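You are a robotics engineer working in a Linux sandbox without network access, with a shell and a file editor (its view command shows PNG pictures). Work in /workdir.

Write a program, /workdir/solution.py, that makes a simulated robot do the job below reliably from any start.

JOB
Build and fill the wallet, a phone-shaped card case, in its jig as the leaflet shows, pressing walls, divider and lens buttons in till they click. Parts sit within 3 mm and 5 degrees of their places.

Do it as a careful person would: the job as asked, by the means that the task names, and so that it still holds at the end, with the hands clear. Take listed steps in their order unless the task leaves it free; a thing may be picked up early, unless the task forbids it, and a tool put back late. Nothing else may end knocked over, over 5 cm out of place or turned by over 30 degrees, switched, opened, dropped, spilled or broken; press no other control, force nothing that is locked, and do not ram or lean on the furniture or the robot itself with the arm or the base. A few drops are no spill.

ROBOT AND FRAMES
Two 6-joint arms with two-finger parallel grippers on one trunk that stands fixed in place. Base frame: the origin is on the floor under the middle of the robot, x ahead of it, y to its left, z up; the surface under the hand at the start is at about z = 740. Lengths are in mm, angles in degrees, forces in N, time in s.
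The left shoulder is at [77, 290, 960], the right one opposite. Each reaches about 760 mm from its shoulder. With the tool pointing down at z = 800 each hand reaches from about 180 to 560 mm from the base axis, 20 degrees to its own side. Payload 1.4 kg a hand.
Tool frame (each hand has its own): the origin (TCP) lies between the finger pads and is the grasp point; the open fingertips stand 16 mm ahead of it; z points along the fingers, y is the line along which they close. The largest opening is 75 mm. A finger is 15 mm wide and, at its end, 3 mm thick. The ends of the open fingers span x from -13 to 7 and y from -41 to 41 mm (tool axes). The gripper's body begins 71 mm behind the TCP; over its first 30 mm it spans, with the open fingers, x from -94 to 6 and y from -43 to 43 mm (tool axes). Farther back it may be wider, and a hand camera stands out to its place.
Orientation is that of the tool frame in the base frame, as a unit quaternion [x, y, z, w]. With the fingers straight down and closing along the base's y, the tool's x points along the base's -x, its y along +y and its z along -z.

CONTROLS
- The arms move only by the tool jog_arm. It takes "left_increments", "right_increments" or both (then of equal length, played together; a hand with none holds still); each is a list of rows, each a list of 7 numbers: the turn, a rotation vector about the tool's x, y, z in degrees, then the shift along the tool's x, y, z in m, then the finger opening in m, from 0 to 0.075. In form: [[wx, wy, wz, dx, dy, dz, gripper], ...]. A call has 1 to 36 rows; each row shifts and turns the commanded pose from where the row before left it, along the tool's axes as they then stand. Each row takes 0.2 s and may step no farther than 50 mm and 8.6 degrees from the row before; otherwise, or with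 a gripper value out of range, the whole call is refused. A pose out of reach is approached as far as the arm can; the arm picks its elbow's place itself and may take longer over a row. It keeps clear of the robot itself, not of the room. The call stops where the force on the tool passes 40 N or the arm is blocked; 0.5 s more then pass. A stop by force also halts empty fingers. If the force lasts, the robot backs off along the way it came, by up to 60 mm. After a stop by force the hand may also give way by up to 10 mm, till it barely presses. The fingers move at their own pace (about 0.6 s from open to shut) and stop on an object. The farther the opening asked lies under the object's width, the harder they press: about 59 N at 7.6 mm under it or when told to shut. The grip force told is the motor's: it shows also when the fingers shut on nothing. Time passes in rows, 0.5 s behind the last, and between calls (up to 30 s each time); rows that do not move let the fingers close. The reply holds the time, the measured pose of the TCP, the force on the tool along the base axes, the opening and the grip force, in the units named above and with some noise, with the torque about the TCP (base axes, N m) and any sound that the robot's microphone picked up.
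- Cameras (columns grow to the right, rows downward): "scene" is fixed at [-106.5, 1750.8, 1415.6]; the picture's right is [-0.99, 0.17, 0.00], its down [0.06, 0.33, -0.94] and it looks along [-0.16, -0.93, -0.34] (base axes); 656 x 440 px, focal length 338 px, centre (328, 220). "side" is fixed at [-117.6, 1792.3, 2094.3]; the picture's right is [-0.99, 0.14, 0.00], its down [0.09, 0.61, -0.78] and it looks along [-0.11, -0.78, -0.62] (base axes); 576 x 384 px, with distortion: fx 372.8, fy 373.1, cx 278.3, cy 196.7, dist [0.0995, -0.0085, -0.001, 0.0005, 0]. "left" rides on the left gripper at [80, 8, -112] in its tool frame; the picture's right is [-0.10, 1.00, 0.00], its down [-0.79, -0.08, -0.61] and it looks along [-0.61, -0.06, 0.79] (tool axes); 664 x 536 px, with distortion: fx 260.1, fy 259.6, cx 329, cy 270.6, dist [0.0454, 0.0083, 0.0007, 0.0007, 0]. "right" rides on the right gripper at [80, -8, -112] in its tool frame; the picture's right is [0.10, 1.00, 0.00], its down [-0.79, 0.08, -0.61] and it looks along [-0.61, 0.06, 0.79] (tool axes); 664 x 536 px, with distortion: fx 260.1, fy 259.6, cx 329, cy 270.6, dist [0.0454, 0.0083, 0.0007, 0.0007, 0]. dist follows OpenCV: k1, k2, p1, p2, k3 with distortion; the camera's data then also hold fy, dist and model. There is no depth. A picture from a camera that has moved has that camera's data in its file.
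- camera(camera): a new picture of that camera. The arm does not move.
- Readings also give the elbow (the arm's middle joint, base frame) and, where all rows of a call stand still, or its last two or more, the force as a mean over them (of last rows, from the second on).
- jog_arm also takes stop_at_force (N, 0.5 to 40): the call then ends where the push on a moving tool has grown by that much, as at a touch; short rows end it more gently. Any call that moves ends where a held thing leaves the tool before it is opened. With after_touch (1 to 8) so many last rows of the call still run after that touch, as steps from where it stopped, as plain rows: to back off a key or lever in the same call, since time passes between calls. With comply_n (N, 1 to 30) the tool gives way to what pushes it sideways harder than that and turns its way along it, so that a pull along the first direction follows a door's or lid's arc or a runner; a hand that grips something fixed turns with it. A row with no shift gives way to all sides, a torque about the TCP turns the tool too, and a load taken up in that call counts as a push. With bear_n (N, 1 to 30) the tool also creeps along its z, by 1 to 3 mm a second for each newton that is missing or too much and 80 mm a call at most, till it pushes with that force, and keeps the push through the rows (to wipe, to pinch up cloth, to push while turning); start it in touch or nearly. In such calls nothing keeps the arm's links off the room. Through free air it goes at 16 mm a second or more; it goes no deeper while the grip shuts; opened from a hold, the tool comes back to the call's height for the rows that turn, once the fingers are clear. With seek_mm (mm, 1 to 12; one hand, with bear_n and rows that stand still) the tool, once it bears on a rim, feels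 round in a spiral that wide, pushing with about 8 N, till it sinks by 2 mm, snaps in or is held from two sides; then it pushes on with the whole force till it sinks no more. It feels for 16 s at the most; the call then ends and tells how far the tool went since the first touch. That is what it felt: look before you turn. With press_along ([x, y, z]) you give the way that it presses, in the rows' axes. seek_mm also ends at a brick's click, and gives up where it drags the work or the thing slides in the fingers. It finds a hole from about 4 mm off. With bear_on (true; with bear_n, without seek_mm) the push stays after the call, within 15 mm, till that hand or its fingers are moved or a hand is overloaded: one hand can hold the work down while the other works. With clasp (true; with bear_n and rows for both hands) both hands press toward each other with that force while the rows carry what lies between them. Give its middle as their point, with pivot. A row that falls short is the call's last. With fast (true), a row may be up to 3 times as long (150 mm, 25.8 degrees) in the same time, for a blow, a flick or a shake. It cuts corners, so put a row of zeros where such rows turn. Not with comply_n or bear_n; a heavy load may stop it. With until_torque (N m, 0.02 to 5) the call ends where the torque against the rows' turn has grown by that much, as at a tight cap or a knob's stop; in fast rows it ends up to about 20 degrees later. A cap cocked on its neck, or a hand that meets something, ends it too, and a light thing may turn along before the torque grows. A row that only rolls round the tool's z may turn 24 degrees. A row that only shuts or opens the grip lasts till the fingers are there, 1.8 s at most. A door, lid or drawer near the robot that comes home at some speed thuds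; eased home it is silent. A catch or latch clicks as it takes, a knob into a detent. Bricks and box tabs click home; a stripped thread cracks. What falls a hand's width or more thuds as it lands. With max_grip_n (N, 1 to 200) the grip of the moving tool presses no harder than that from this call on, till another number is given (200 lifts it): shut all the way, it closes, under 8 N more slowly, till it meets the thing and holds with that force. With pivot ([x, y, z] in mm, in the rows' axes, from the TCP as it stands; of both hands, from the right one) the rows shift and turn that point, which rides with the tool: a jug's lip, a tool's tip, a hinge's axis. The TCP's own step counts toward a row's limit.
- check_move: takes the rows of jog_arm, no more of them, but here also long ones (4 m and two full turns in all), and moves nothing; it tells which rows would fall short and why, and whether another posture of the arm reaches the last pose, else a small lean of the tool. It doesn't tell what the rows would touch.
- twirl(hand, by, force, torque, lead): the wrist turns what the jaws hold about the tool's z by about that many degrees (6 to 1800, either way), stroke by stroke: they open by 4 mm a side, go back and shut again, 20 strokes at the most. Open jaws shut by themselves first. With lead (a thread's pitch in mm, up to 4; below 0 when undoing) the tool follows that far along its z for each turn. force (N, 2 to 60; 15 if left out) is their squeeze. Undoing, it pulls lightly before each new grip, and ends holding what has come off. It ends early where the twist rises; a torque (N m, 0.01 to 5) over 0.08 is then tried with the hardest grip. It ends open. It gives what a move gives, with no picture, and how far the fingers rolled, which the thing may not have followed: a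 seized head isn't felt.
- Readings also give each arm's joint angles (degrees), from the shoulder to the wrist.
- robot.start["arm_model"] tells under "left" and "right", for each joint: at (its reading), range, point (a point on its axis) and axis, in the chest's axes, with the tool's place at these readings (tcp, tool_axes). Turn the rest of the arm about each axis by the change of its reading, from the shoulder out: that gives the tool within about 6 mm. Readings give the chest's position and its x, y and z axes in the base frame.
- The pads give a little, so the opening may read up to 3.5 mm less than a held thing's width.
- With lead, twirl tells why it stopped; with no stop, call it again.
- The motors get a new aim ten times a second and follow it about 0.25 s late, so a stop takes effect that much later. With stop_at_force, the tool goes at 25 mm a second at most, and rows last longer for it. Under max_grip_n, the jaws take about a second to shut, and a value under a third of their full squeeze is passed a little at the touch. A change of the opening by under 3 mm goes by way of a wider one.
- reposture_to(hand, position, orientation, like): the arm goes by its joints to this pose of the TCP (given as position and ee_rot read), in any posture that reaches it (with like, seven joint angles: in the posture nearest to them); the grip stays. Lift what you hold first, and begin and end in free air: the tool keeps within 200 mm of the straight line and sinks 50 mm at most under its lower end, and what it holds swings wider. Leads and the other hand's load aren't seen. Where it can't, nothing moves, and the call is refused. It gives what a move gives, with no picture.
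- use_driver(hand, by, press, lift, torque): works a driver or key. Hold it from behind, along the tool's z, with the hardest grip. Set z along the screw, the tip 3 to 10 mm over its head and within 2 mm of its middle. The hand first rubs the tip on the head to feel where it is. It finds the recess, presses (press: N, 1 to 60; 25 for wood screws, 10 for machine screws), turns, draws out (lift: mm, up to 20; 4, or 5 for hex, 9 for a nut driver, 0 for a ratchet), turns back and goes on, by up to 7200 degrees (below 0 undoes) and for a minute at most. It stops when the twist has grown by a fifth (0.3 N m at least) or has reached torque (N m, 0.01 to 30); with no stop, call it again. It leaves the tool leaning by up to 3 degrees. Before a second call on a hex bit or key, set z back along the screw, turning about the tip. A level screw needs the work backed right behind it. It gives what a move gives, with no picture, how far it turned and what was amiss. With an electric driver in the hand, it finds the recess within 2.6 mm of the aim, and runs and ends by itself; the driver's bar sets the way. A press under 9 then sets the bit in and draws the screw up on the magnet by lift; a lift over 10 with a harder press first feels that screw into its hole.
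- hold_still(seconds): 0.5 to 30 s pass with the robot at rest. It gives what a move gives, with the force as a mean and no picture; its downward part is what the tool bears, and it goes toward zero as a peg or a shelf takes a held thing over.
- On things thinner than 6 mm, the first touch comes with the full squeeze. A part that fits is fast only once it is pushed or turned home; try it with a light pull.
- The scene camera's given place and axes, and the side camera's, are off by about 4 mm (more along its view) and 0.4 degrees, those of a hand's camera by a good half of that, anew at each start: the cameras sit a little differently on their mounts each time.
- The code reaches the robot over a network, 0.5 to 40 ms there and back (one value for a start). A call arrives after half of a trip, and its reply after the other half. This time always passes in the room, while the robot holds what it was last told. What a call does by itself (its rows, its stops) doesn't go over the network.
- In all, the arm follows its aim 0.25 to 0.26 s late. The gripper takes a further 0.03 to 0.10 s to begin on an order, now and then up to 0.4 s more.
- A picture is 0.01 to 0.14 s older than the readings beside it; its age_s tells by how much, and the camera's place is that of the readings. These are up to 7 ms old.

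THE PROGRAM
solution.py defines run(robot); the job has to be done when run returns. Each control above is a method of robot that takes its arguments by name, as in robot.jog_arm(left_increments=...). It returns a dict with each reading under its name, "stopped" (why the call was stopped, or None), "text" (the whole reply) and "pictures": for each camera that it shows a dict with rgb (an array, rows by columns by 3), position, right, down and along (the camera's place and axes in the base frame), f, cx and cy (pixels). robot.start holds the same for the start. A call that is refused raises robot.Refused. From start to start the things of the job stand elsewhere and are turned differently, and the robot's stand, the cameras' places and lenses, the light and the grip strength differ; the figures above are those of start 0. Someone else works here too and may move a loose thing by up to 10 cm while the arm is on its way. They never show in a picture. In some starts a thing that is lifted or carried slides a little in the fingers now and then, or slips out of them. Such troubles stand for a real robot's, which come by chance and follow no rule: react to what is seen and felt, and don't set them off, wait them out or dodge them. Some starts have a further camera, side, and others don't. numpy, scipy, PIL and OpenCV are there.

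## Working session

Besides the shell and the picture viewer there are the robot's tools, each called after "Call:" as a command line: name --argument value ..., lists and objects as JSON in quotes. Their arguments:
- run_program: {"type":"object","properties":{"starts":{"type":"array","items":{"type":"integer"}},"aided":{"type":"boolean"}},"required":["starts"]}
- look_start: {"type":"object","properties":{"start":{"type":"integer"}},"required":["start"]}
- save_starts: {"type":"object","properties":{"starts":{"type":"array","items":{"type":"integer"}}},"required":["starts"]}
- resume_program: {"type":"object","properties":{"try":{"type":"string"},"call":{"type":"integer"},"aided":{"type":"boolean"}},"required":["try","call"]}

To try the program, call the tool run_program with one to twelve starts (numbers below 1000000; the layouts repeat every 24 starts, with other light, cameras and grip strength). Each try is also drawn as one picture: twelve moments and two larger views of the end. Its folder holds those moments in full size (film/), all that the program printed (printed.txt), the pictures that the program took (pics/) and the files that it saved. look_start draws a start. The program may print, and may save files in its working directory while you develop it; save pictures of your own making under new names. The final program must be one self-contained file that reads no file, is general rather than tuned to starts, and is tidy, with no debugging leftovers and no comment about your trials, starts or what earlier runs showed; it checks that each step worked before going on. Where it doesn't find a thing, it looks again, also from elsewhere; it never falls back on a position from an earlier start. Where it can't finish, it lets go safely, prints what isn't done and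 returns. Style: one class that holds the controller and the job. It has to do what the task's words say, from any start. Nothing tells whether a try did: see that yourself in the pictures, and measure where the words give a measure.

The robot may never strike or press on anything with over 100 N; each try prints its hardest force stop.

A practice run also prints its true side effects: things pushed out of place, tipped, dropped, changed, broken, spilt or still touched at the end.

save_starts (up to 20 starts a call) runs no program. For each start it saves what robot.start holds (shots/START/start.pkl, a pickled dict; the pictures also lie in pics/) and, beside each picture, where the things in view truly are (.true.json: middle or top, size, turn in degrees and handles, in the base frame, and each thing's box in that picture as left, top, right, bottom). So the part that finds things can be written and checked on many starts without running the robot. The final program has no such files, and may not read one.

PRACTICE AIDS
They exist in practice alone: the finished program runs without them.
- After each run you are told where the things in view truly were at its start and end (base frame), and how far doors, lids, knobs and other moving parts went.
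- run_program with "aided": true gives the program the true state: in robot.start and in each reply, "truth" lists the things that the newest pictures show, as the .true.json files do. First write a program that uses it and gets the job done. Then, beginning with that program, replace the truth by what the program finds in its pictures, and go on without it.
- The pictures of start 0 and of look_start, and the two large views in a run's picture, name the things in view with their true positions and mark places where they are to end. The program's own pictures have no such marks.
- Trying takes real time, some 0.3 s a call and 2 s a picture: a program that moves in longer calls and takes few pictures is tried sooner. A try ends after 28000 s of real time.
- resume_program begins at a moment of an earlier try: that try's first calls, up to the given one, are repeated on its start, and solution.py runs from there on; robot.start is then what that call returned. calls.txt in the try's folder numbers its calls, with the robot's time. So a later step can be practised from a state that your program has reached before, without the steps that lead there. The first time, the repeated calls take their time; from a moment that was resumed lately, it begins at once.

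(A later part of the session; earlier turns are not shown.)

View /tmp/a.png

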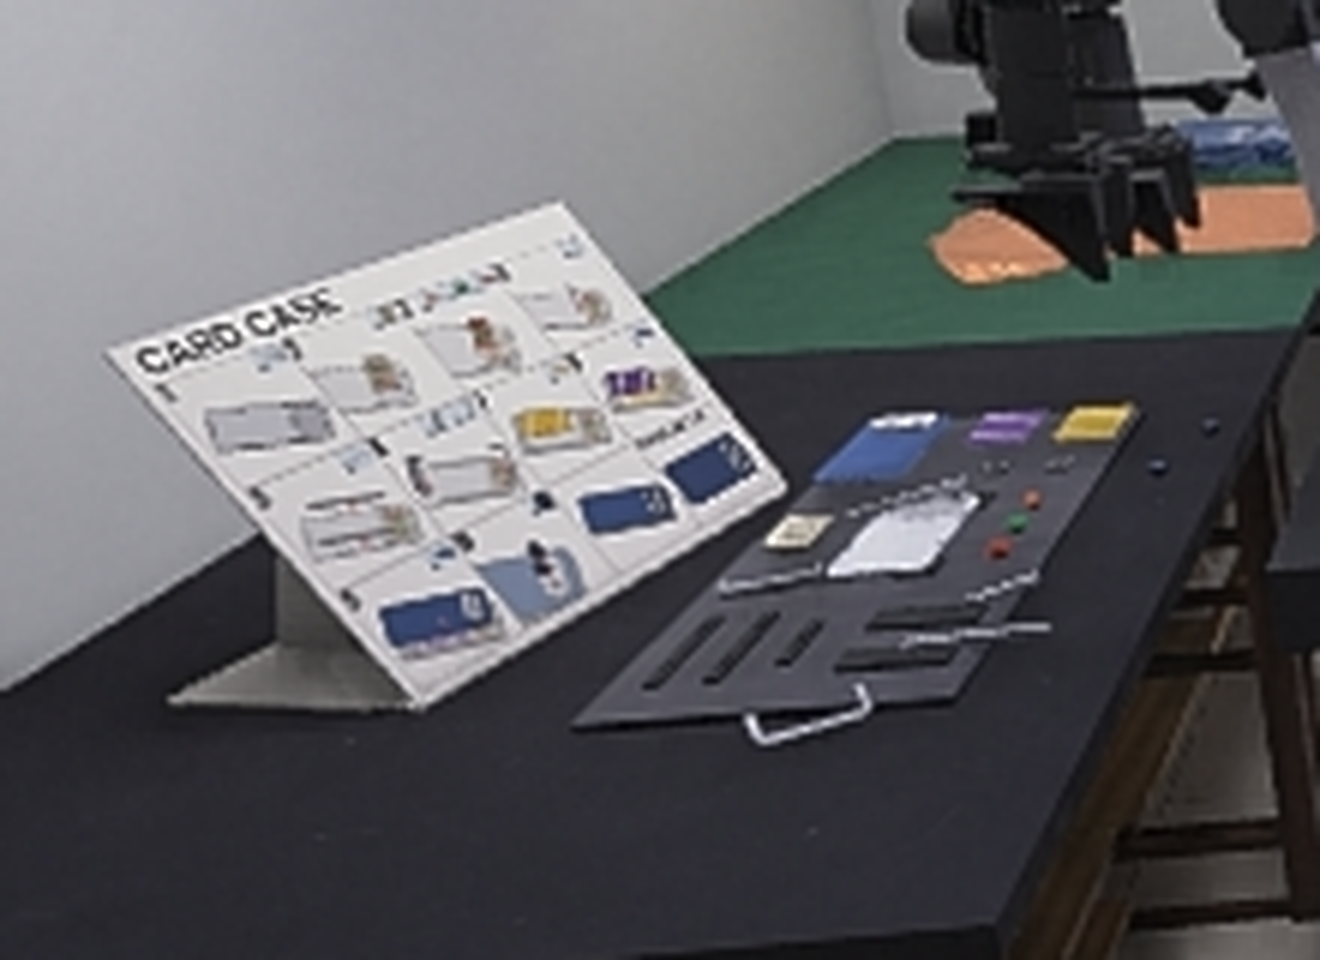

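```bash
cd /workdir; python3 -c "
import pickle, numpy as np
d=pickle.load(open('shots/0/start.pkl','rb'))['pictures']
def ray(c,u,v):
    p=d[c]; return p['position'], p['along']+p['right']*(u-p['cx'])/p['f']+p['down']*(v-p['cy'])/p['f']
for u,v in [(70,268.3),(131,231.7)]:
    o,r=ray('scene',u,v); print(o+r*(742-o[2])/r[2])
o,r=ray('scene',17.5,207.5)
for y in (200,250,300): print(o+r*(y-o[1])/r[1])
"
python3 -c "
from PIL import Image
ims=[Image.open(f'shots/{s}/pics/000_{c}.png') for s,c in [(3,'left'),(3,'right'),(5,'left'),(13,'right'),(22,'left'),(11,'right')]]
W=Image.new('RGB',(664*3,536*2))
for i,m in enumerate(ims): W.paste(m,(664*(i%3),536*(i//3)))
W.save('/tmp/a.png')
"
```

```text
[759.24494279 307.55337142 742.        ]
[ 662.60058275 -102.69396888  742.        ]
[954.35674321 200.         988.37171476]
[ 920.15321138  250.         1002.14616296]
[ 885.94967955  300.         1015.92061115]
```

View /tmp/a.png

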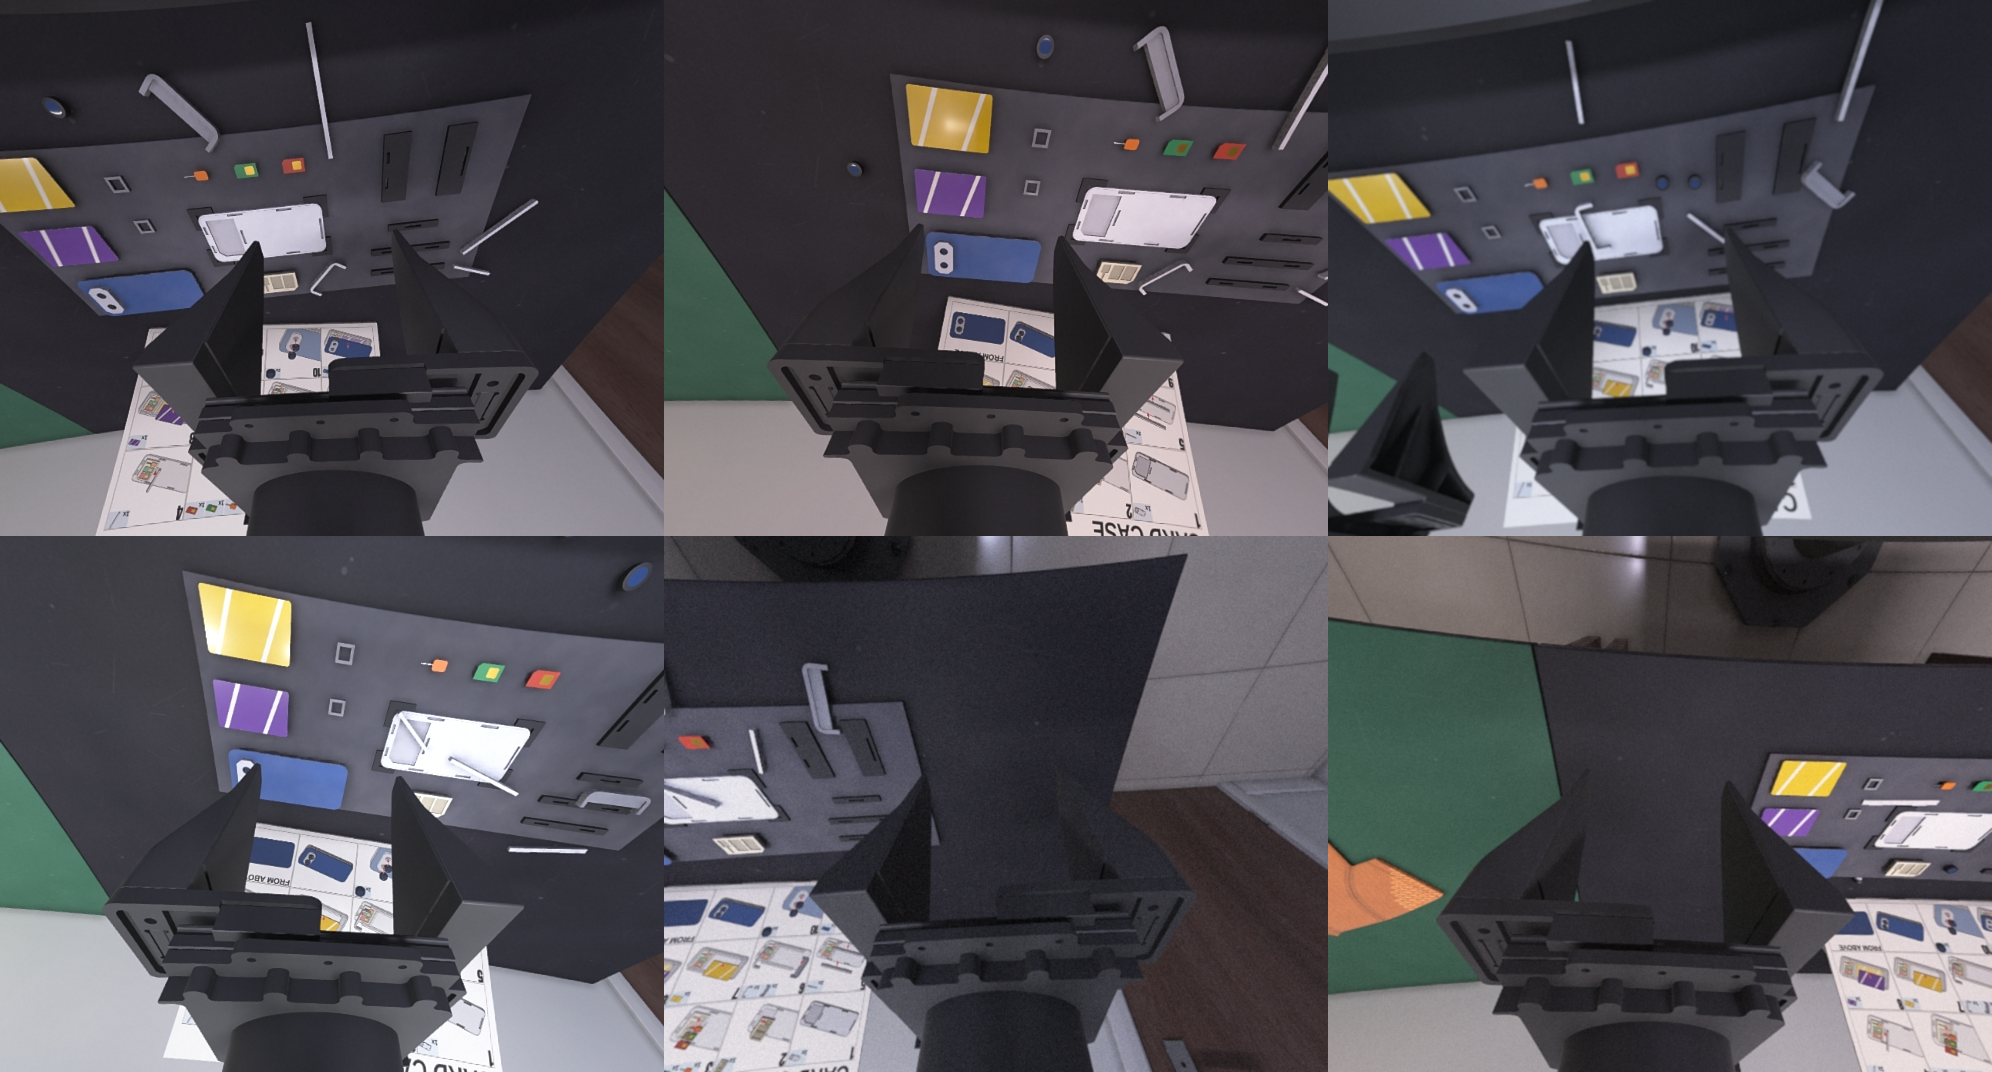

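```bash
mkdir -p /workdir/dev; cd /workdir; cat > dev/base.py <<'EOF'
import pickle, time
import numpy as np, cv2
from scipy.spatial.transform import Rotation as Rot

DOWN = np.diag([-1.0, 1.0, -1.0])
def rz(a): return Rot.from_euler('z', a, degrees=True).as_matrix()
def ry(a): return Rot.from_euler('y', a, degrees=True).as_matrix()
def rx(a): return Rot.from_euler('x', a, degrees=True).as_matrix()

class Dev:
    def __init__(s, robot):
        s.r = robot; s.last = robot.start; s.log = []
        s.cmd = {h: s.pose(h) for h in ('left', 'right')}
        s.grip = {'left': 75.0, 'right': 75.0}
    def pose(s, h):
        return np.array(s.last[h + '_position'], float), Rot.from_quat(s.last[h + '_ee_rot']).as_matrix()
    def rows(s, h, p, R, grip=None, step=40, turn=8, frm=None):
        p0, R0 = frm or s.cmd[h]
        rv = Rot.from_matrix(R0.T @ R).as_rotvec(degrees=True)
        n = int(max(1, np.ceil(np.linalg.norm(p - p0) / step), np.ceil(np.linalg.norm(rv) / turn)))
        g = s.grip[h] if grip is None else grip
        out = []
        for i in range(n):
            Ri = R0 @ Rot.from_rotvec(rv * i / n, degrees=True).as_matrix()
            out.append([*(rv / n), *(Ri.T @ (p - p0) / n / 1000), g / 1000])
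        return [[float(x) for x in r] for r in out]
    def go(s, h, p, R, grip=None, step=40, turn=8, **kw):
        p = np.array(p, float)
        rows = s.rows(h, p, R, grip, step, turn)
        if grip is not None: s.grip[h] = grip
        for i in range(0, len(rows), 36):
            s.last = s.r.jog_arm(**{h + '_increments': rows[i:i + 36]}, **kw)
        s.cmd[h] = (p, R)
        q, Q = s.pose(h)
        print(h, 'go', p.round(1), 'err', (q - p).round(1), Rot.from_matrix(Q @ R.T).as_rotvec(degrees=True).round(1), 'F', s.last[h + '_force'], 'gap', s.last[h + '_finger_gap'], s.last['stopped'], 't', s.last['clock'])
        return s.last
    def cam(s, h, tag=''):
        r = s.r.camera(camera=h)
        s.log.append((tag, h, r, {k: v for k, v in s.last.items() if k != 'pictures'}))
        return r
    def save(s, name='log.pkl'):
        pickle.dump(s.log, open(name, 'wb'))
EOF
cat > dev/e1.py <<'EOF'
def run(robot):
    d = Dev(robot)
    print(robot.start.keys())
    d.go('left', [280, 300, 1000], DOWN)
    print(d.last['text']); print(d.last.keys())
    h = 'right'
    for y in (-150, -30, 80):
        d.go(h, [560, y, 880], ry(-22) @ DOWN)
        r = d.cam(h)
    print(r['text']); print(r.keys())
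    for y in (80, -30, -150):
        d.go(h, [620, y, 960], ry(-25) @ DOWN)
        d.cam(h)
    d.go(h, [420, -45, 900], DOWN)
    for x, y in ((420, -45), (480, -45), (360, -45), (420, -200), (450, 130), (350, 130)):
        d.go(h, [x, y, 810], DOWN)
        d.cam(h)
    d.go(h, [420, -45, 900], DOWN)
    d.save()
EOF
cat dev/base.py dev/e1.py > solution.py
```

```text
(no output)
```

Call:
run_program --starts '[3]' --aided true

```text
start 3: the program ran to its end; ended at 20 s after 27 calls; force stops 1, the hardest at 40 N; side effects: none; picture: runs/003_start3/film.png
truly, at the start (base frame, mm): sim pocket insert middle [459.0, -45.0, 759.0], turned 0.0 degrees; red sim card middle [287.0, 10.0, 756.0], turned -90.0 degrees; green sim card middle [287.0, -45.0, 756.0], turned -90.0 degrees; orange eject pin middle [287.0, -103.0, 757.0], turned -90.0 degrees; yellow travel card middle [283.0, -295.0, 756.0], turned -90.0 degrees; purple travel card middle [363.0, -295.0, 756.0], turned -90.0 degrees; blue wallet cover middle [455.0, -248.0, 761.0], turned -90.0 degrees; long wall strip middle [229.0, 49.0, 751.0], turned -175.0 degrees; long wall strip middle [407.0, 278.0, 751.0], turned -54.0 degrees; white end wall middle [465.0, 31.0, 753.0], turned -130.0 degrees; grey end wall middle [229.0, -92.0, 748.0], turned -51.0 degrees; divider strip middle [479.0, 261.0, 753.0], turned 159.0 degrees; black lens button middle [217.0, -207.0, 745.0], turned 160.0 degrees; black lens button middle [347.0, -410.0, 745.0], turned -74.0 degrees; slotted wallet back middle [375.0, -45.0, 751.0], turned -90.0 degrees; wallet parts board middle [375.0, -45.0, 748.0], turned -90.0 degrees
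truly, at the end (base frame, mm): sim pocket insert middle [406.0, -108.0, 759.0], turned -5.0 degrees; red sim card middle [240.0, -34.0, 756.0], turned -95.0 degrees; green sim card middle [235.0, -90.0, 756.0], turned -95.0 degrees; orange eject pin middle [229.0, -148.0, 757.0], turned -96.0 degrees; yellow travel card middle [208.0, -338.0, 756.0], turned -95.0 degrees; purple travel card middle [288.0, -398.0, 752.0], turned -100.0 degrees; blue wallet cover middle [383.0, -310.0, 761.0], turned -95.0 degrees; long wall strip middle [197.0, 26.0, 751.0], turned 120.0 degrees; long wall strip middle [397.0, 229.0, 751.0], turned -92.0 degrees; white end wall middle [419.0, -34.0, 753.0], turned -135.0 degrees; grey end wall middle [173.0, -116.0, 748.0], turned -88.0 degrees; divider strip middle [455.0, 194.0, 753.0], turned 153.0 degrees; black lens button middle [179.0, -202.0, 745.0], turned -172.0 degrees; black lens button middle [342.0, -452.0, 745.0], turned -67.0 degrees; wallet parts board middle [322.0, -102.0, 748.0], turned -95.0 degrees; slotted wallet back middle [322.0, -102.0, 751.0], turned -95.0 degrees
02]
right_finger_gap: 75.0
right_finger_force: 0.0
right_joint angles: [10.7, 6.1, 0.0, 102.2, 71.6, 90.2, 10.7]
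right_elbow: [106.9, -291.0, 1223.0]
left joints allow a turn about the tool's z of: [120.0, -120.0]
chest position: [0.1, 0.1, 960.0]
chest axes: [[1.0, 0.0, 0.0], [0.0, 1.0, 0.0], [0.0, 0.0, 1.0]]
dict_keys(['stopped', 'text', 'clock', 'left_position', 'left_ee_rot', 'left_force', 'left_ft_torque', 'left_finger_gap', 'left_finger_force', 'left_joint angles', 'left_elbow', 'right_position', 'right_ee_rot', 'right_force', 'right_ft_torque', 'right_finger_gap', 'right_finger_force', 'right_joint angles', 'right_elbow', "left joints allow a turn about the tool's z of", 'chest position', 'chest axes', 'truth', 'pictures'])
right go [ 560. -150.  880.] err [-2.1 -1.   1.6] [ 0.5 -0.  -0. ] F [-7.0, -2.0, -1.4] gap 75.0 None t 3.9
right go [560. -30. 880.] err [ -1.4 -27.4  -2.4] [0.2 0.4 0.4] F [-2.9, -2.0, 0.0] gap 75.0 None t 5.0
right go [560.  80. 880.] err [  -1.7 -135.1   -1. ] [0.3 0.2 0.4] F [0.3, 0.0, 0.3] gap 75.0 None t 5.8
taken
dict_keys(['stopped', 'text', 'taken', 'truth', 'pictures'])
right go [620.  80. 960.] err [ -65.  -136.5  -89. ] [-0.4  4.4  0.4] F [0.5, -0.1, -1.4] gap 75.0 None t 6.5
right go [620. -30. 960.] err [ -61.7 -135.2  -84.8] [-0.4  3.7 -0.3] F [3.9, 1.3, 0.2] gap 75.0 None t 7.7
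right go [ 620. -150.  960.] err [ -63.3 -136.   -84.9] [-0.3  3.9 -0.3] F [2.7, -0.4, -0.3] gap 75.0 None t 8.8
right go [420. -45. 900.] err [ -62.5 -136.1  -73.3] [-0.2  3.2  0.1] F [3.4, 0.5, -0.9] gap 75.0 None t 10.6
right go [420. -45. 810.] err [ -64.  -134.6  -46.5] [0.6 2.1 0. ] F [-1.5, -2.9, 14.5] gap 74.6 None t 11.7
right go [480. -45. 810.] err [-109.9 -136.7  -46.3] [ 0.  12.3  1.6] F [-6.7, -1.2, 10.5] gap 74.9 None t 12.7
right go [360. -45. 810.] err [ -11.8 -127.8  -46.1] [ 1.  -8.9  0.9] F [6.2, -1.5, 14.9] gap 75.0 None t 13.8
right go [ 420. -200.  810.] err [ -58.2 -101.2  -43.1] [ 7.1  0.7 -0.6] F [-1.7, 10.5, 16.8] gap 73.8 None t 15.3
right go [450. 130. 810.] err [ -80.2 -358.2  -40.7] [-6.   1.9  0.5] F [0.2, 0.0, 1.5] gap 75.0 stopped in row 6 (right hand): the force on the tool passed its limit at 40 N (the readings are from after the stop); the commanded pose is now the measured one t 16.9
right go [350. 130. 810.] err [ -49.2 -348.3  -40.4] [-3.9 -4.2 -0.9] F [6.2, 0.3, -0.9] gap 75.0 None t 18.1
right go [420. -45. 900.] err [ -77.  -349.2  -27.6] [-4.9  1.7 -0.1] F [-3.4, -0.4, -1.0] gap 75.0 None t 19.8
```

```bash
cd /workdir; ls runs/003_start3 runs/003_start3/*/; cat runs/003_start3/calls.txt | cut -c1-400; head -30 runs/003_start3/printed.txt; python3 -c "
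import pickle
L=pickle.load(open('runs/003_start3/log.pkl','rb'))
for i in (1,2,3,6): print(L[i][3]['text']); print('..')
print(L[0][2]['truth'])
"
```

```text
runs/003_start3:
calls.txt
film
film.png
log.pkl
pics
printed.txt
solution.py

runs/003_start3/film/:
00_0s.png
01_0s.png
02_5s.png
03_5s.png
04_5s.png
05_11s.png
06_11s.png
07_17s.png
08_17s.png
09_17s.png
10_20s.png
11_20s.png

runs/003_start3/pics/:
000_left.json
000_left.png
000_right.json
000_right.png
000_scene.json
000_scene.png
000_side.json
000_side.png
003_right.json
003_right.png
006_right.json
006_right.png
008_right.json
008_right.png
010_right.json
010_right.png
012_right.json
012_right.png
014_right.json
014_right.png
018_right.json
018_right.png
020_right.json
020_right.png
022_right.json
022_right.png
024_right.json
024_right.png
027_right.json
027_right.png
029_right.json
029_right.png
1 2.0 s jog_arm
2 3.9 s jog_arm
3 3.9 s camera
4 5.0 s jog_arm
5 5.0 s camera
6 5.8 s jog_arm
7 5.8 s camera
8 6.5 s jog_arm
9 6.5 s camera
10 7.7 s jog_arm
11 7.7 s camera
12 8.8 s jog_arm
13 8.9 s camera
14 10.6 s jog_arm
15 11.7 s jog_arm
16 11.7 s camera
17 12.7 s jog_arm
18 12.7 s camera
19 13.8 s jog_arm
20 13.8 s camera
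21 15.3 s jog_arm
22 15.3 s camera
23 16.9 s jog_arm
24 16.9 s camera
25 18.1 s jog_arm
26 18.1 s camera
27 19.8 s jog_arm
dict_keys(['stopped', 'text', 'clock', 'left_position', 'left_ee_rot', 'left_force', 'left_ft_torque', 'left_finger_gap', 'left_finger_force', 'left_joint angles', 'left_elbow', 'right_position', 'right_ee_rot', 'right_force', 'right_ft_torque', 'right_finger_gap', 'right_finger_force', 'right_joint angles', 'right_elbow', 'chest position', 'chest axes', 'truth', 'pictures', 'arm_model'])
left go [ 280.  300. 1000.] err [-1.1  0.7 -3.1] [0.5 0.3 0.1] F [0.3, -0.2, -1.0] gap 75.0 None t 2.0
clock: 2.0
left_position: [278.9, 300.7, 996.9]
left_ee_rot: [-0.001, 1.0, 0.004, -0.003]
left_force: [0.3, -0.2, -1.0]
left_ft_torque: [0.03, -0.02, 0.0]
left_finger_gap: 75.0
left_finger_force: 0.2
left_joint angles: [0.1, -1.5, 0.0, 102.3, 79.6, 90.5, 0.2]
left_elbow: [72.9, 300.0, 1224.0]
right_position: [310.9, -244.7, 962.4]
right_ee_rot: [0.0, 1.0, -0.002, 0.002]
right_force: [0.4, -0.5, -0.5]
right_ft_torque: [0.02, 0.0, -0.02]
right_finger_gap: 75.0
right_finger_force: 0.0
right_joint angles: [10.7, 6.1, 0.0, 102.2, 71.6, 90.2, 10.7]
right_elbow: [106.9, -291.0, 1223.0]
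left joints allow a turn about the tool's z of: [120.0, -120.0]
chest position: [0.1, 0.1, 960.0]
chest axes: [[1.0, 0.0, 0.0], [0.0, 1.0, 0.0], [0.0, 0.0, 1.0]]
dict_keys(['stopped', 'text', 'clock', 'left_position', 'left_ee_rot', 'left_force', 'left_ft_torque', 'left_finger_gap', 'left_finger_force', 'left_joint angles', 'left_elbow', 'right_position', 'right_ee_rot', 'right_force', 'right_ft_torque', 'right_finger_gap', 'right_finger_force', 'right_joint angles', 'right_elbow', "left joints allow a turn about the tool's z of", 'chest position', 'chest axes', 'truth', 'pictures'])
right go [ 560. -150.  880.] err [-2.1 -1.   1.6] [ 0.5 -0.  -0. ] F [-7.0, -2.0, -1.4] gap 75.0 None t 3.9
right go [560. -30. 880.] err [ -1.4 -27.4  -2.4] [0.2 0.4 0.4] F [-2.9, -2.0, 0.0] gap 75.0 None t 5.0
right go [560.  80. 880.] err [  -1.7 -135.1   -1. ] [0.3 0.2 0.4] F [0.3, 0.0, 0.3] gap 75.0 None t 5.8
taken
dict_keys(['stopped', 'text', 'taken', 'truth', 'pictures'])
right go [620.  80. 960.] err [ -65.  -136.5  -89. ] [-0.4  4.4  0.4] F [0.5, -0.1, -1.4] gap 75.0 None t 6.5
right go [620. -30. 960.] err [ -61.7 -135.2  -84.8] [-0.4  3.7 -0.3] F [3.9, 1.3, 0.2] gap 75.0 None t 7.7
clock: 5.0
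left_position: [279.0, 300.7, 997.0]
left_ee_rot: [-0.001, 1.0, 0.004, -0.004]
left_force: [0.3, -0.8, -1.2]
left_ft_torque: [0.03, 0.01, 0.01]
left_finger_gap: 75.0
left_finger_force: 0.2
left_joint angles: [0.1, -1.5, 0.0, 102.3, 79.6, 90.4, 0.3]
left_elbow: [72.9, 300.0, 1224.0]
right_position: [558.6, -57.4, 877.6]
right_ee_rot: [-0.003, 0.982, 0.002, 0.187]
right_force: [-2.9, -2.0, 0.0]
right_ft_torque: [0.04, -0.04, -0.02]
right_finger_gap: 75.0
right_finger_force: 0.0
right_joint angles: [26.8, 70.2, 0.0, 17.7, 72.5, 99.3, 24.9]
right_elbow: [299.1, -178.9, 1048.9]
right hand out of reach, approached as far as the arm can: row 3 (row 3: the arm can't take that pose from this posture; short by 27.0 mm and 0.0 degrees)
right joints allow a turn about the tool's z of: [10.0, 0.0]
chest position: [0.1, 0.1, 960.0]
chest axes: [[1.0, 0.0, 0.0], [0.0, 1.0, 0.0], [0.0, 0.0, 1.0]]
..
clock: 5.8
left_position: [279.0, 300.5, 997.1]
left_ee_rot: [-0.001, 1.0, 0.004, -0.003]
left_force: [-0.1, 0.1, -0.8]
left_ft_torque: [0.09, -0.01, 0.03]
left_finger_gap: 75.0
left_finger_force: 0.1
left_joint angles: [0.1, -1.5, 0.0, 102.3, 79.6, 90.4, 0.3]
left_elbow: [72.9, 300.0, 1224.0]
right_position: [558.3, -55.1, 879.0]
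right_ee_rot: [-0.003, 0.982, 0.003, 0.189]
right_force: [0.3, 0.0, 0.3]
right_ft_torque: [0.04, 0.07, 0.02]
right_finger_gap: 75.0
right_finger_force: 0.1
right_joint angles: [27.1, 71.9, 0.0, 14.0, 74.3, 99.4, 25.1]
right_elbow: [300.9, -176.9, 1041.8]
right hand out of reach, approached as far as the arm can: row 1 (row 1: the arm can't take that pose from this posture; short by 35.0 mm and 0.0 degrees)
right joints allow a turn about the tool's z of: [10.0, 0.0]
chest position: [0.1, 0.1, 960.0]
chest axes: [[1.0, 0.0, 0.0], [0.0, 1.0, 0.0], [0.0, 0.0, 1.0]]
..
clock: 6.5
left_position: [279.1, 300.6, 997.1]
left_ee_rot: [-0.001, 1.0, 0.004, -0.004]
left_force: [0.3, -0.4, -1.2]
left_ft_torque: [0.06, 0.0, 0.01]
left_finger_gap: 75.0
left_finger_force: 0.1
left_joint angles: [0.1, -1.6, 0.0, 102.3, 79.6, 90.4, 0.3]
left_elbow: [72.9, 300.0, 1224.0]
right_position: [555.0, -56.5, 871.0]
right_ee_rot: [-0.004, 0.984, -0.003, 0.179]
right_force: [0.5, -0.1, -1.4]
right_ft_torque: [0.01, 0.06, 0.04]
right_finger_gap: 75.0
right_finger_force: 0.2
right_joint angles: [27.1, 72.9, 0.0, 13.7, 75.0, 99.4, 25.1]
right_elbow: [302.0, -175.9, 1037.9]
right hand out of reach, approached as far as the arm can: row 1 (row 1: the arm can't take that pose from this posture; short by 33.0 mm and 1.0 degrees)
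right joints allow a turn about the tool's z of: [10.0, 0.0]
chest position: [0.1, 0.1, 960.0]
chest axes: [[1.0, 0.0, 0.0], [0.0, 1.0, 0.0], [0.0, 0.0, 1.0]]
..
clock: 11.7
left_position: [279.2, 300.8, 997.3]
left_ee_rot: [-0.002, 1.0, 0.004, -0.003]
left_force: [-0.3, 0.5, -0.5]
left_ft_torque: [0.05, -0.02, 0.03]
left_finger_gap: 75.0
left_finger_force: 0.0
left_joint angles: [0.0, -1.6, 0.0, 102.3, 79.6, 90.4, 0.2]
left_elbow: [72.9, 300.0, 1224.0]
right_position: [356.0, -179.6, 763.5]
right_ee_rot: [0.0, 1.0, 0.005, -0.018]
right_force: [-1.5, -2.9, 14.5]
right_ft_torque: [0.51, -0.12, -0.02]
right_finger_gap: 74.6
right_finger_force: 0.1
right_joint angles: [19.0, 37.3, 0.0, 108.2, 36.2, 88.8, 18.9]
right_elbow: [230.0, -241.0, 1169.9]
right joints allow a turn about the tool's z of: [100.0, -140.0]
chest position: [-0.1, 0.1, 960.0]
chest axes: [[1.0, 0.0, 0.0002], [0.0, 1.0, 0.0], [-0.0002, 0.0, 1.0]]
..
[{'name': 'sim pocket insert', 'centre': [459.0, -45.0, 759.0], 'size': [36.0, 58.0, 6.0], 'yaw': 0.0, 'tilt': 0, 'foot_top_z': [756.0, 762.0]}, {'name': 'red sim card', 'centre': [287.0, 10.0, 756.0], 'size': [25.0, 15.0, 1.0], 'yaw': -90.0, 'tilt': 0, 'foot_top_z': [756.0, 757.0]}, {'name': 'green sim card', 'centre': [287.0, -45.0, 756.0], 'size': [25.0, 15.0, 1.0], 'yaw': -90.0, 'tilt': 0, 'foot_top_z': [756.0, 757.0]}, {'name': 'orange eject pin', 'centre': [287.0, -103.0, 757.0], 'size': [26.0, 10.0, 2.0], 'yaw': -90.0, 'tilt': 0, 'foot_top_z': [756.0, 758.0]}, {'name': 'yellow travel card', 'centre': [283.0, -295.0, 756.0], 'size': [86.0, 54.0, 1.0], 'yaw': -90.0, 'tilt': 0, 'foot_top_z': [756.0, 757.0]}, {'name': 'purple travel card', 'centre': [363.0, -295.0, 756.0], 'size': [86.0, 54.0, 1.0], 'yaw': -90.0, 'tilt': 0, 'foot_top_z': [756.0, 757.0]}, {'name':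 'blue wallet cover', 'centre': [455.0, -248.0, 761.0], 'size': [162.0, 76.0, 10.0], 'yaw': -90.0, 'tilt': 0, 'foot_top_z': [756.0, 766.0]}, {'name': 'long wall strip', 'centre': [229.0, 49.0, 751.0], 'size': [109.0, 4.0, 10.0], 'yaw': -175.0, 'tilt': 8, 'foot_top_z': [738.0, 764.0]}, {'name': 'long wall strip', 'centre': [407.0, 278.0, 751.0], 'size': [109.0, 4.0, 10.0], 'yaw': -54.0, 'tilt': 8, 'foot_top_z': [738.0, 764.0]}, {'name': 'white end wall', 'centre': [465.0, 31.0, 753.0], 'size': [24.0, 73.0, 10.0], 'yaw': -130.0, 'tilt': 6, 'foot_top_z': [747.0, 760.0]}, {'name': 'grey end wall', 'centre': [229.0, -92.0, 748.0], 'size': [24.0, 73.0, 10.0], 'yaw': -51.0, 'tilt': 10, 'foot_top_z': [737.0, 759.0]}, {'name': 'divider strip', 'centre': [479.0, 261.0, 753.0], 'size': [4.0, 63.0, 8.0], 'yaw': 159.0, 'tilt': 0, 'foot_top_z': [749.0, 757.0]}, {'name': 'black lens button', 'centre': [217.0, -207.0, 745.0], 'size': [17.0, 17.0, 11.0], 'yaw': 160.0, 'tilt': 0, 'foot_top_z': [740.0, 751.0]}, {'name': 'wallet leaflet', 'centre': [671.0, -105.0, 873.0], 'size': [420.0, 193.0, 265.0], 'yaw': -97.0, 'tilt': 0, 'foot_top_z': [740.0, 1005.0]}, {'name': 'wallet parts board', 'centre': [375.0, -45.0, 748.0], 'size': [620.0, 250.0, 16.0], 'yaw': -90.0, 'tilt': 0, 'foot_top_z': [740.0, 756.0]}, {'name': 'slotted wallet back', 'centre': [375.0, -45.0, 751.0], 'size': [162.0, 76.0, 4.0], 'yaw': -90.0, 'tilt': 0, 'foot_top_z': [749.0, 753.0]}]
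```

```bash
cd /workdir; python3 -c "
from PIL import Image
ims=[Image.open(f'runs/003_start3/pics/{s}_right.png').rotate(180) for s in ('003','006','012','014')]
W=Image.new('RGB',(664*2,536*2))
for i,m in enumerate(ims): W.paste(m,(664*(i%2),536*(i//2)))
W.resize((1992,1608),Image.LANCZOS).save('/tmp/a.png')
"
```

```text
(no output)
```

View /tmp/a.png

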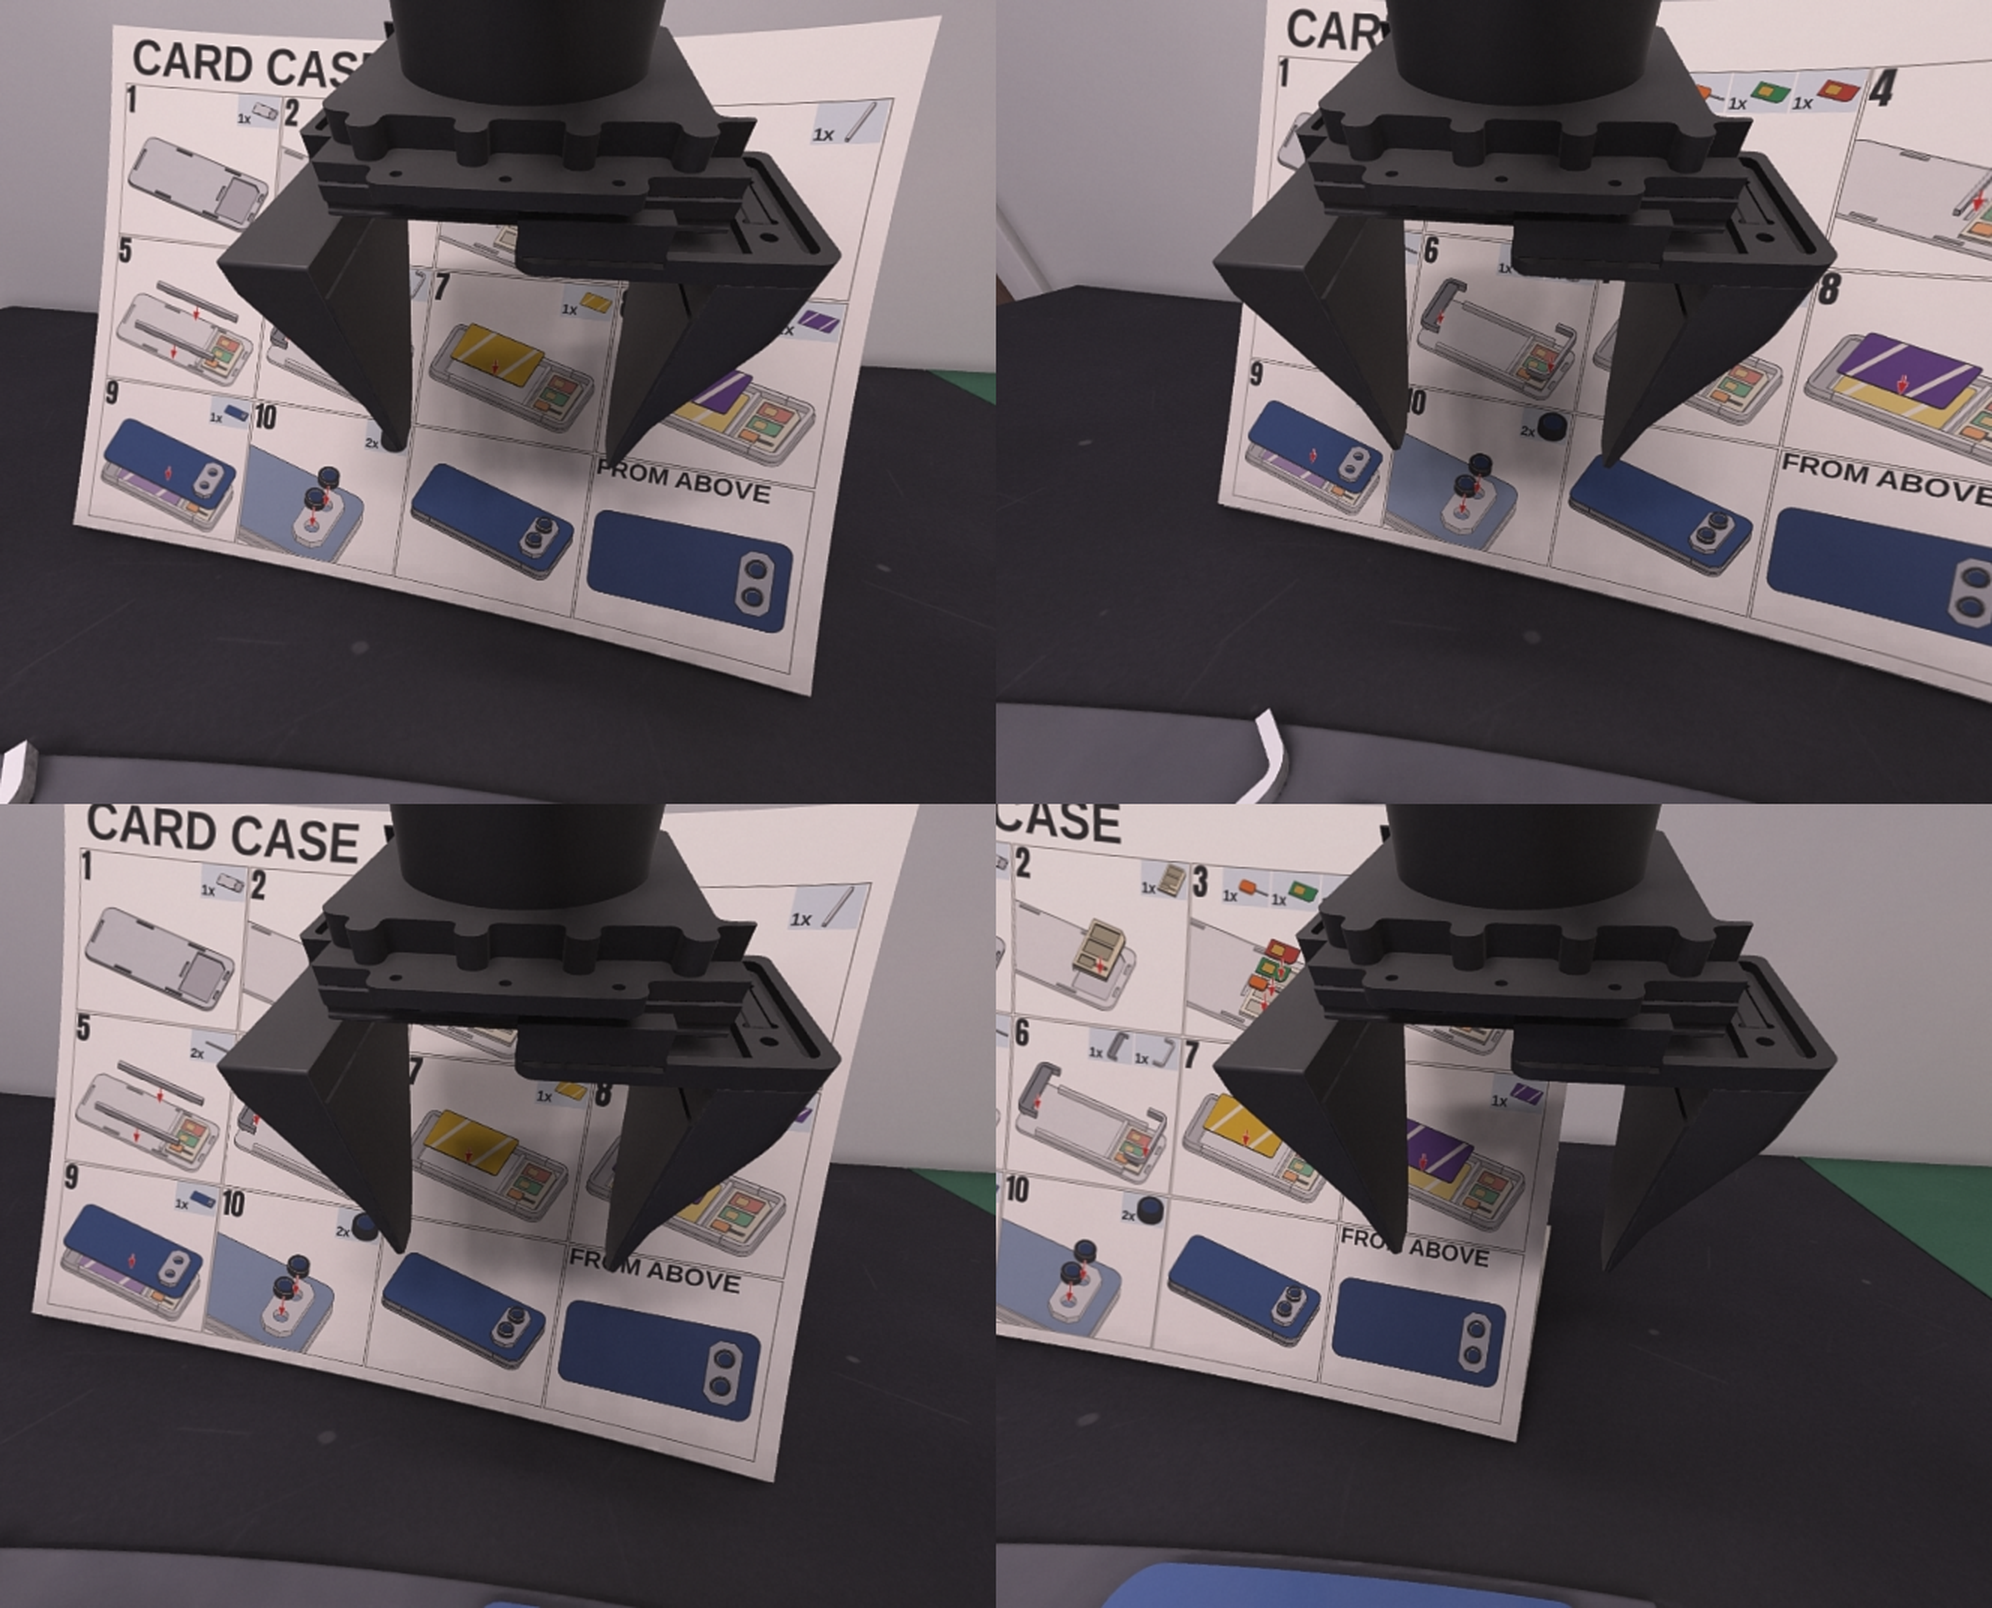

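```bash
cd /workdir
cat > dev/kin.py <<'EOF'
class Arm:
    """Joint-angle model of one arm."""
    def __init__(s, m, chest):
        k = [0, 1, 3, 4, 5, 6]
        s.at = np.array(m['at'])[k]; s.rng = np.array(m['range'])[k]
        s.pt = np.array(m['point'])[k] + chest; s.ax = np.array(m['axis'])[k]
        s.ax /= np.linalg.norm(s.ax, axis=1)[:, None]
        s.tcp = np.array(m['tcp']) + chest
        s.R0 = Rot.from_matrix(np.array(m['tool_axes']).T).as_matrix()
    def fk(s, q, jac=False):
        R = np.eye(3); t = np.zeros(3); P = []; A = []
        for i in range(6):
            P.append(R @ s.pt[i] + t); A.append(R @ s.ax[i])
            Q = cv2.Rodrigues(s.ax[i] * np.radians(q[i] - s.at[i]))[0]
            t = t + R @ (s.pt[i] - Q @ s.pt[i]); R = R @ Q
        p = R @ s.tcp + t
        if not jac: return p, R @ s.R0
        P = np.array(P); A = np.array(A)
        return p, R @ s.R0, np.vstack([np.cross(A, p - P).T, A.T]), P
    def ik(s, p, R, q=None):
        if q is None:
            side = np.sign(s.pt[0, 1]); w = p - R @ [44, 0, 200] - s.pt[0]
            a = np.degrees(np.arctan2(w[1], w[0]))
            yaw = (np.degrees(np.arctan2(-R[1, 0], -R[0, 0])) - a + 180) % 360 - 180
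            q = np.array([-side * a, 35, 85, 55, 90, side * yaw])
        q = np.array(q, float)
        for _ in range(40):
            pp, RR, J, _ = s.fk(q, True)
            e = np.r_[p - pp, 200 * cv2.Rodrigues(R @ RR.T)[0].ravel()]
            if np.abs(e).max() < .02: break
            J[3:] *= 200
            dq = np.degrees(np.linalg.solve(J.T @ J + 20 * np.eye(6), J.T @ e))
            q = np.clip(q + dq * min(1, 25 / np.abs(dq).max()), s.rng[:, 0], s.rng[:, 1])
        return q, np.linalg.norm(e)
EOF
cat > /tmp/t.py <<'EOF'
exec(open('dev/base.py').read()); exec(open('dev/kin.py').read())
np.set_printoptions(suppress=True,linewidth=200,precision=1)
d=pickle.load(open('shots/3/start.pkl','rb'))
A={h:Arm(d['arm_model'][h],np.array([0,0,960.])) for h in ('left','right')}
print(A['right'].fk([26.8, 70.2, 17.7, 72.5, 99.3, 24.9])[0], [558.6, -57.4, 877.6])
print(A['right'].fk([19.0, 37.3, 108.2, 36.2, 88.8, 18.9])[0], [356.0, -179.6, 763.5])
for s in (0,3,8,11):
  d=pickle.load(open(f'shots/{s}/start.pkl','rb'))
  for h in ('left','right'):
    a=Arm(d['arm_model'][h],np.array([0,0,960.]))
    p,R,J,P=a.fk([0,0,90,90,90,0],True); print(h,p,P.ravel(),Rot.from_matrix(R@DOWN.T).as_rotvec(degrees=True))
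for yaw in (0,90,-90):
  for x,y in [(375,-45),(525,5),(561,55),(609,55),(673,19),(185,66),(663,96),(638,275)]:
    out=[]
    for h in A:
      ok=[]
      for tilt in range(-45,46,5):
        q,e=A[h].ik(np.array([x,y,768.]),rz(yaw)@ry(-tilt)@DOWN)
        if e<.1 and q[2]>15: ok.append(tilt)
      out.append((ok[0],ok[-1]) if ok else None)
    print(yaw,x,y,out)
EOF
python3 /tmp/t.py
```

```text
[558.7 -57.8 877.8] [558.6, -57.4, 877.6]
[ 356.3 -179.3  763.4] [356.0, -179.6, 763.5]
left [ 281.   300.  1043.7] [  60.   300.   919.1   80.   300.   960.    80.   300.  1224.   325.   300.  1284.   364.5  300.  1210.   325.   300.  1174.7] [-0. -0.  0.]
right [ 281.  -300.  1043.7] [  60.  -300.   919.1   80.  -300.   960.    79.9 -300.  1224.   325.  -300.  1284.   364.5 -300.  1210.   325.  -300.  1174.7] [ 0. -0.  0.]
left [ 281.   300.  1043.7] [  60.   300.   919.1   79.9  300.   960.    80.   299.9 1224.   325.   300.  1284.   364.5  300.  1210.   325.   300.  1174.7] [-0.  0. -0.]
right [ 281.  -300.  1043.7] [  60.  -300.   919.1   80.  -299.9  960.    80.  -299.9 1224.   325.  -300.  1284.   364.5 -300.  1210.   325.  -300.  1174.7] [ 0. -0. -0.]
left [ 281.   300.  1043.7] [  60.   300.   919.1   80.   300.   960.    80.   300.  1224.   325.   300.  1284.   364.5  300.  1210.   325.   300.  1174.7] [-0.  0. -0.]
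right [ 281.  -299.9 1043.7] [  60.  -300.   919.1   80.  -299.9  960.    80.  -300.  1224.   325.  -299.9 1284.   364.5 -300.  1210.   325.  -300.  1174.7] [0. 0. 0.]
left [ 281.   300.  1043.7] [  60.   300.   919.1   80.   299.9  960.    80.   300.  1224.   325.   300.  1284.   364.5  300.  1210.   325.   300.  1174.7] [ 0. -0. -0.]
right [ 281.  -300.  1043.7] [  60.  -300.   919.1   80.  -300.   960.    80.  -300.  1224.   325.  -300.  1284.1  364.5 -300.  1210.   325.  -300.  1174.7] [ 0. -0. -0.]
0 375 -45 [(-10, 45), (-25, 45)]
0 525 5 [(20, 45), (20, 45)]
0 561 55 [(20, 45), (35, 45)]
0 609 55 [(30, 45), None]
0 673 19 [None, None]
0 185 66 [(-45, 45), (-45, 45)]
0 663 96 [(40, 45), None]
0 638 275 [(25, 45), None]
90 375 -45 [None, (-30, 45)]
90 525 5 [(-45, -5), (25, 45)]
90 561 55 [(-45, -5), None]
90 609 55 [None, None]
90 673 19 [None, None]
90 185 66 [None, (-25, 45)]
90 663 96 [None, None]
90 638 275 [None, None]
-90 375 -45 [(-10, 45), (-45, -20)]
-90 525 5 [(20, 45), (-45, -10)]
-90 561 55 [(25, 45), None]
-90 609 55 [None, None]
-90 673 19 [None, None]
-90 185 66 [(-45, 45), None]
-90 663 96 [None, None]
-90 638 275 [None, None]
```

```bash
cd /workdir; python3 - <<'EOF'
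s=open('dev/base.py').read()
s=s.replace("""        s.grip = {'left': 75.0, 'right': 75.0}
""","""        s.grip = {h: 75.0 for h in s.cmd}
        s.arm = {h: Arm(robot.start['arm_model'][h], np.array([0, 0, 960.])) for h in s.cmd} if 'arm_model' in robot.start else None
""")
s=s.replace("""        rows = s.rows(h, p, R, grip, step, turn)
""","""        if s.arm and s.arm[h].ik(p, R)[1] > .1:
            print('UNREACHABLE', h, p); return None
        rows = s.rows(h, p, R, grip, step, turn)
""")
s=s.replace("""        s.cmd[h] = (p, R)
""","""        s.cmd[h] = (p, R)
        if s.last['stopped'] or 'short by' in s.last['text']:
            s.cmd[h] = s.pose(h); print('RESET', [l for l in s.last['text'].split('\\n') if 'short by' in l])
""")
s=s.replace("s.last['clock'])\n","s.last['clock'], *[l for l in s.last['text'].split('\\n') if 'sound' in l or 'heard' in l or 'click' in l])\n")
open('dev/base.py','w').write(s)
EOF
cat > dev/e2.py <<'EOF'
def run(robot):
    d = Dev(robot)
    d.go('left', [250, 330, 1000], DOWN)
    h = 'right'
    def shot(h, cam_xy, pitch, yaw=0, z=790, tag=''):
        R = rz(yaw) @ ry(-pitch) @ DOWN
        p = np.array([*cam_xy, 0.]) - R @ [80, 0, -112]; p[2] = z
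        if d.go(h, p, R): d.cam(h, tag)
    d.go(h, [560, -130, 960], ry(-45) @ DOWN); d.cam(h)
    d.go(h, [590, -180, 980], ry(-50) @ DOWN); d.cam(h)
    d.go(h, [560, -130, 890], ry(-30) @ DOWN); d.cam(h)
    d.go(h, [420, -100, 850], DOWN)
    shot(h, (360, -45), 0); shot(h, (360, -95), 0); shot(h, (430, -60), 10); shot(h, (270, -45), 0)
    shot(h, (320, -95), 30); shot(h, (320, -5), 30); shot(h, (400, -45), 30); shot(h, (400, -290), 30); shot(h, (420, -250), 0); shot(h, (300, -290), 0)
    shot(h, (280, -180), 30); shot(h, (230, -100), 30); shot(h, (230, -20), 30); shot(h, (180, -100), 25); shot(h, (170, -207), 25)
    d.go(h, [300, -300, 900], DOWN)
    h = 'left'
    d.go(h, [400, 200, 900], DOWN)
    shot(h, (400, 170), 0); shot(h, (290, 170), 0); shot(h, (400, 31), 30); shot(h, (420, 260), 30); shot(h, (350, 280), 30); shot(h, (240, 160), 30); shot(h, (370, 160), 30)
    d.go(h, [400, 200, 900], DOWN)
    d.save()
EOF
cat dev/base.py dev/kin.py dev/e2.py > solution.py
```

```text
(no output)
```

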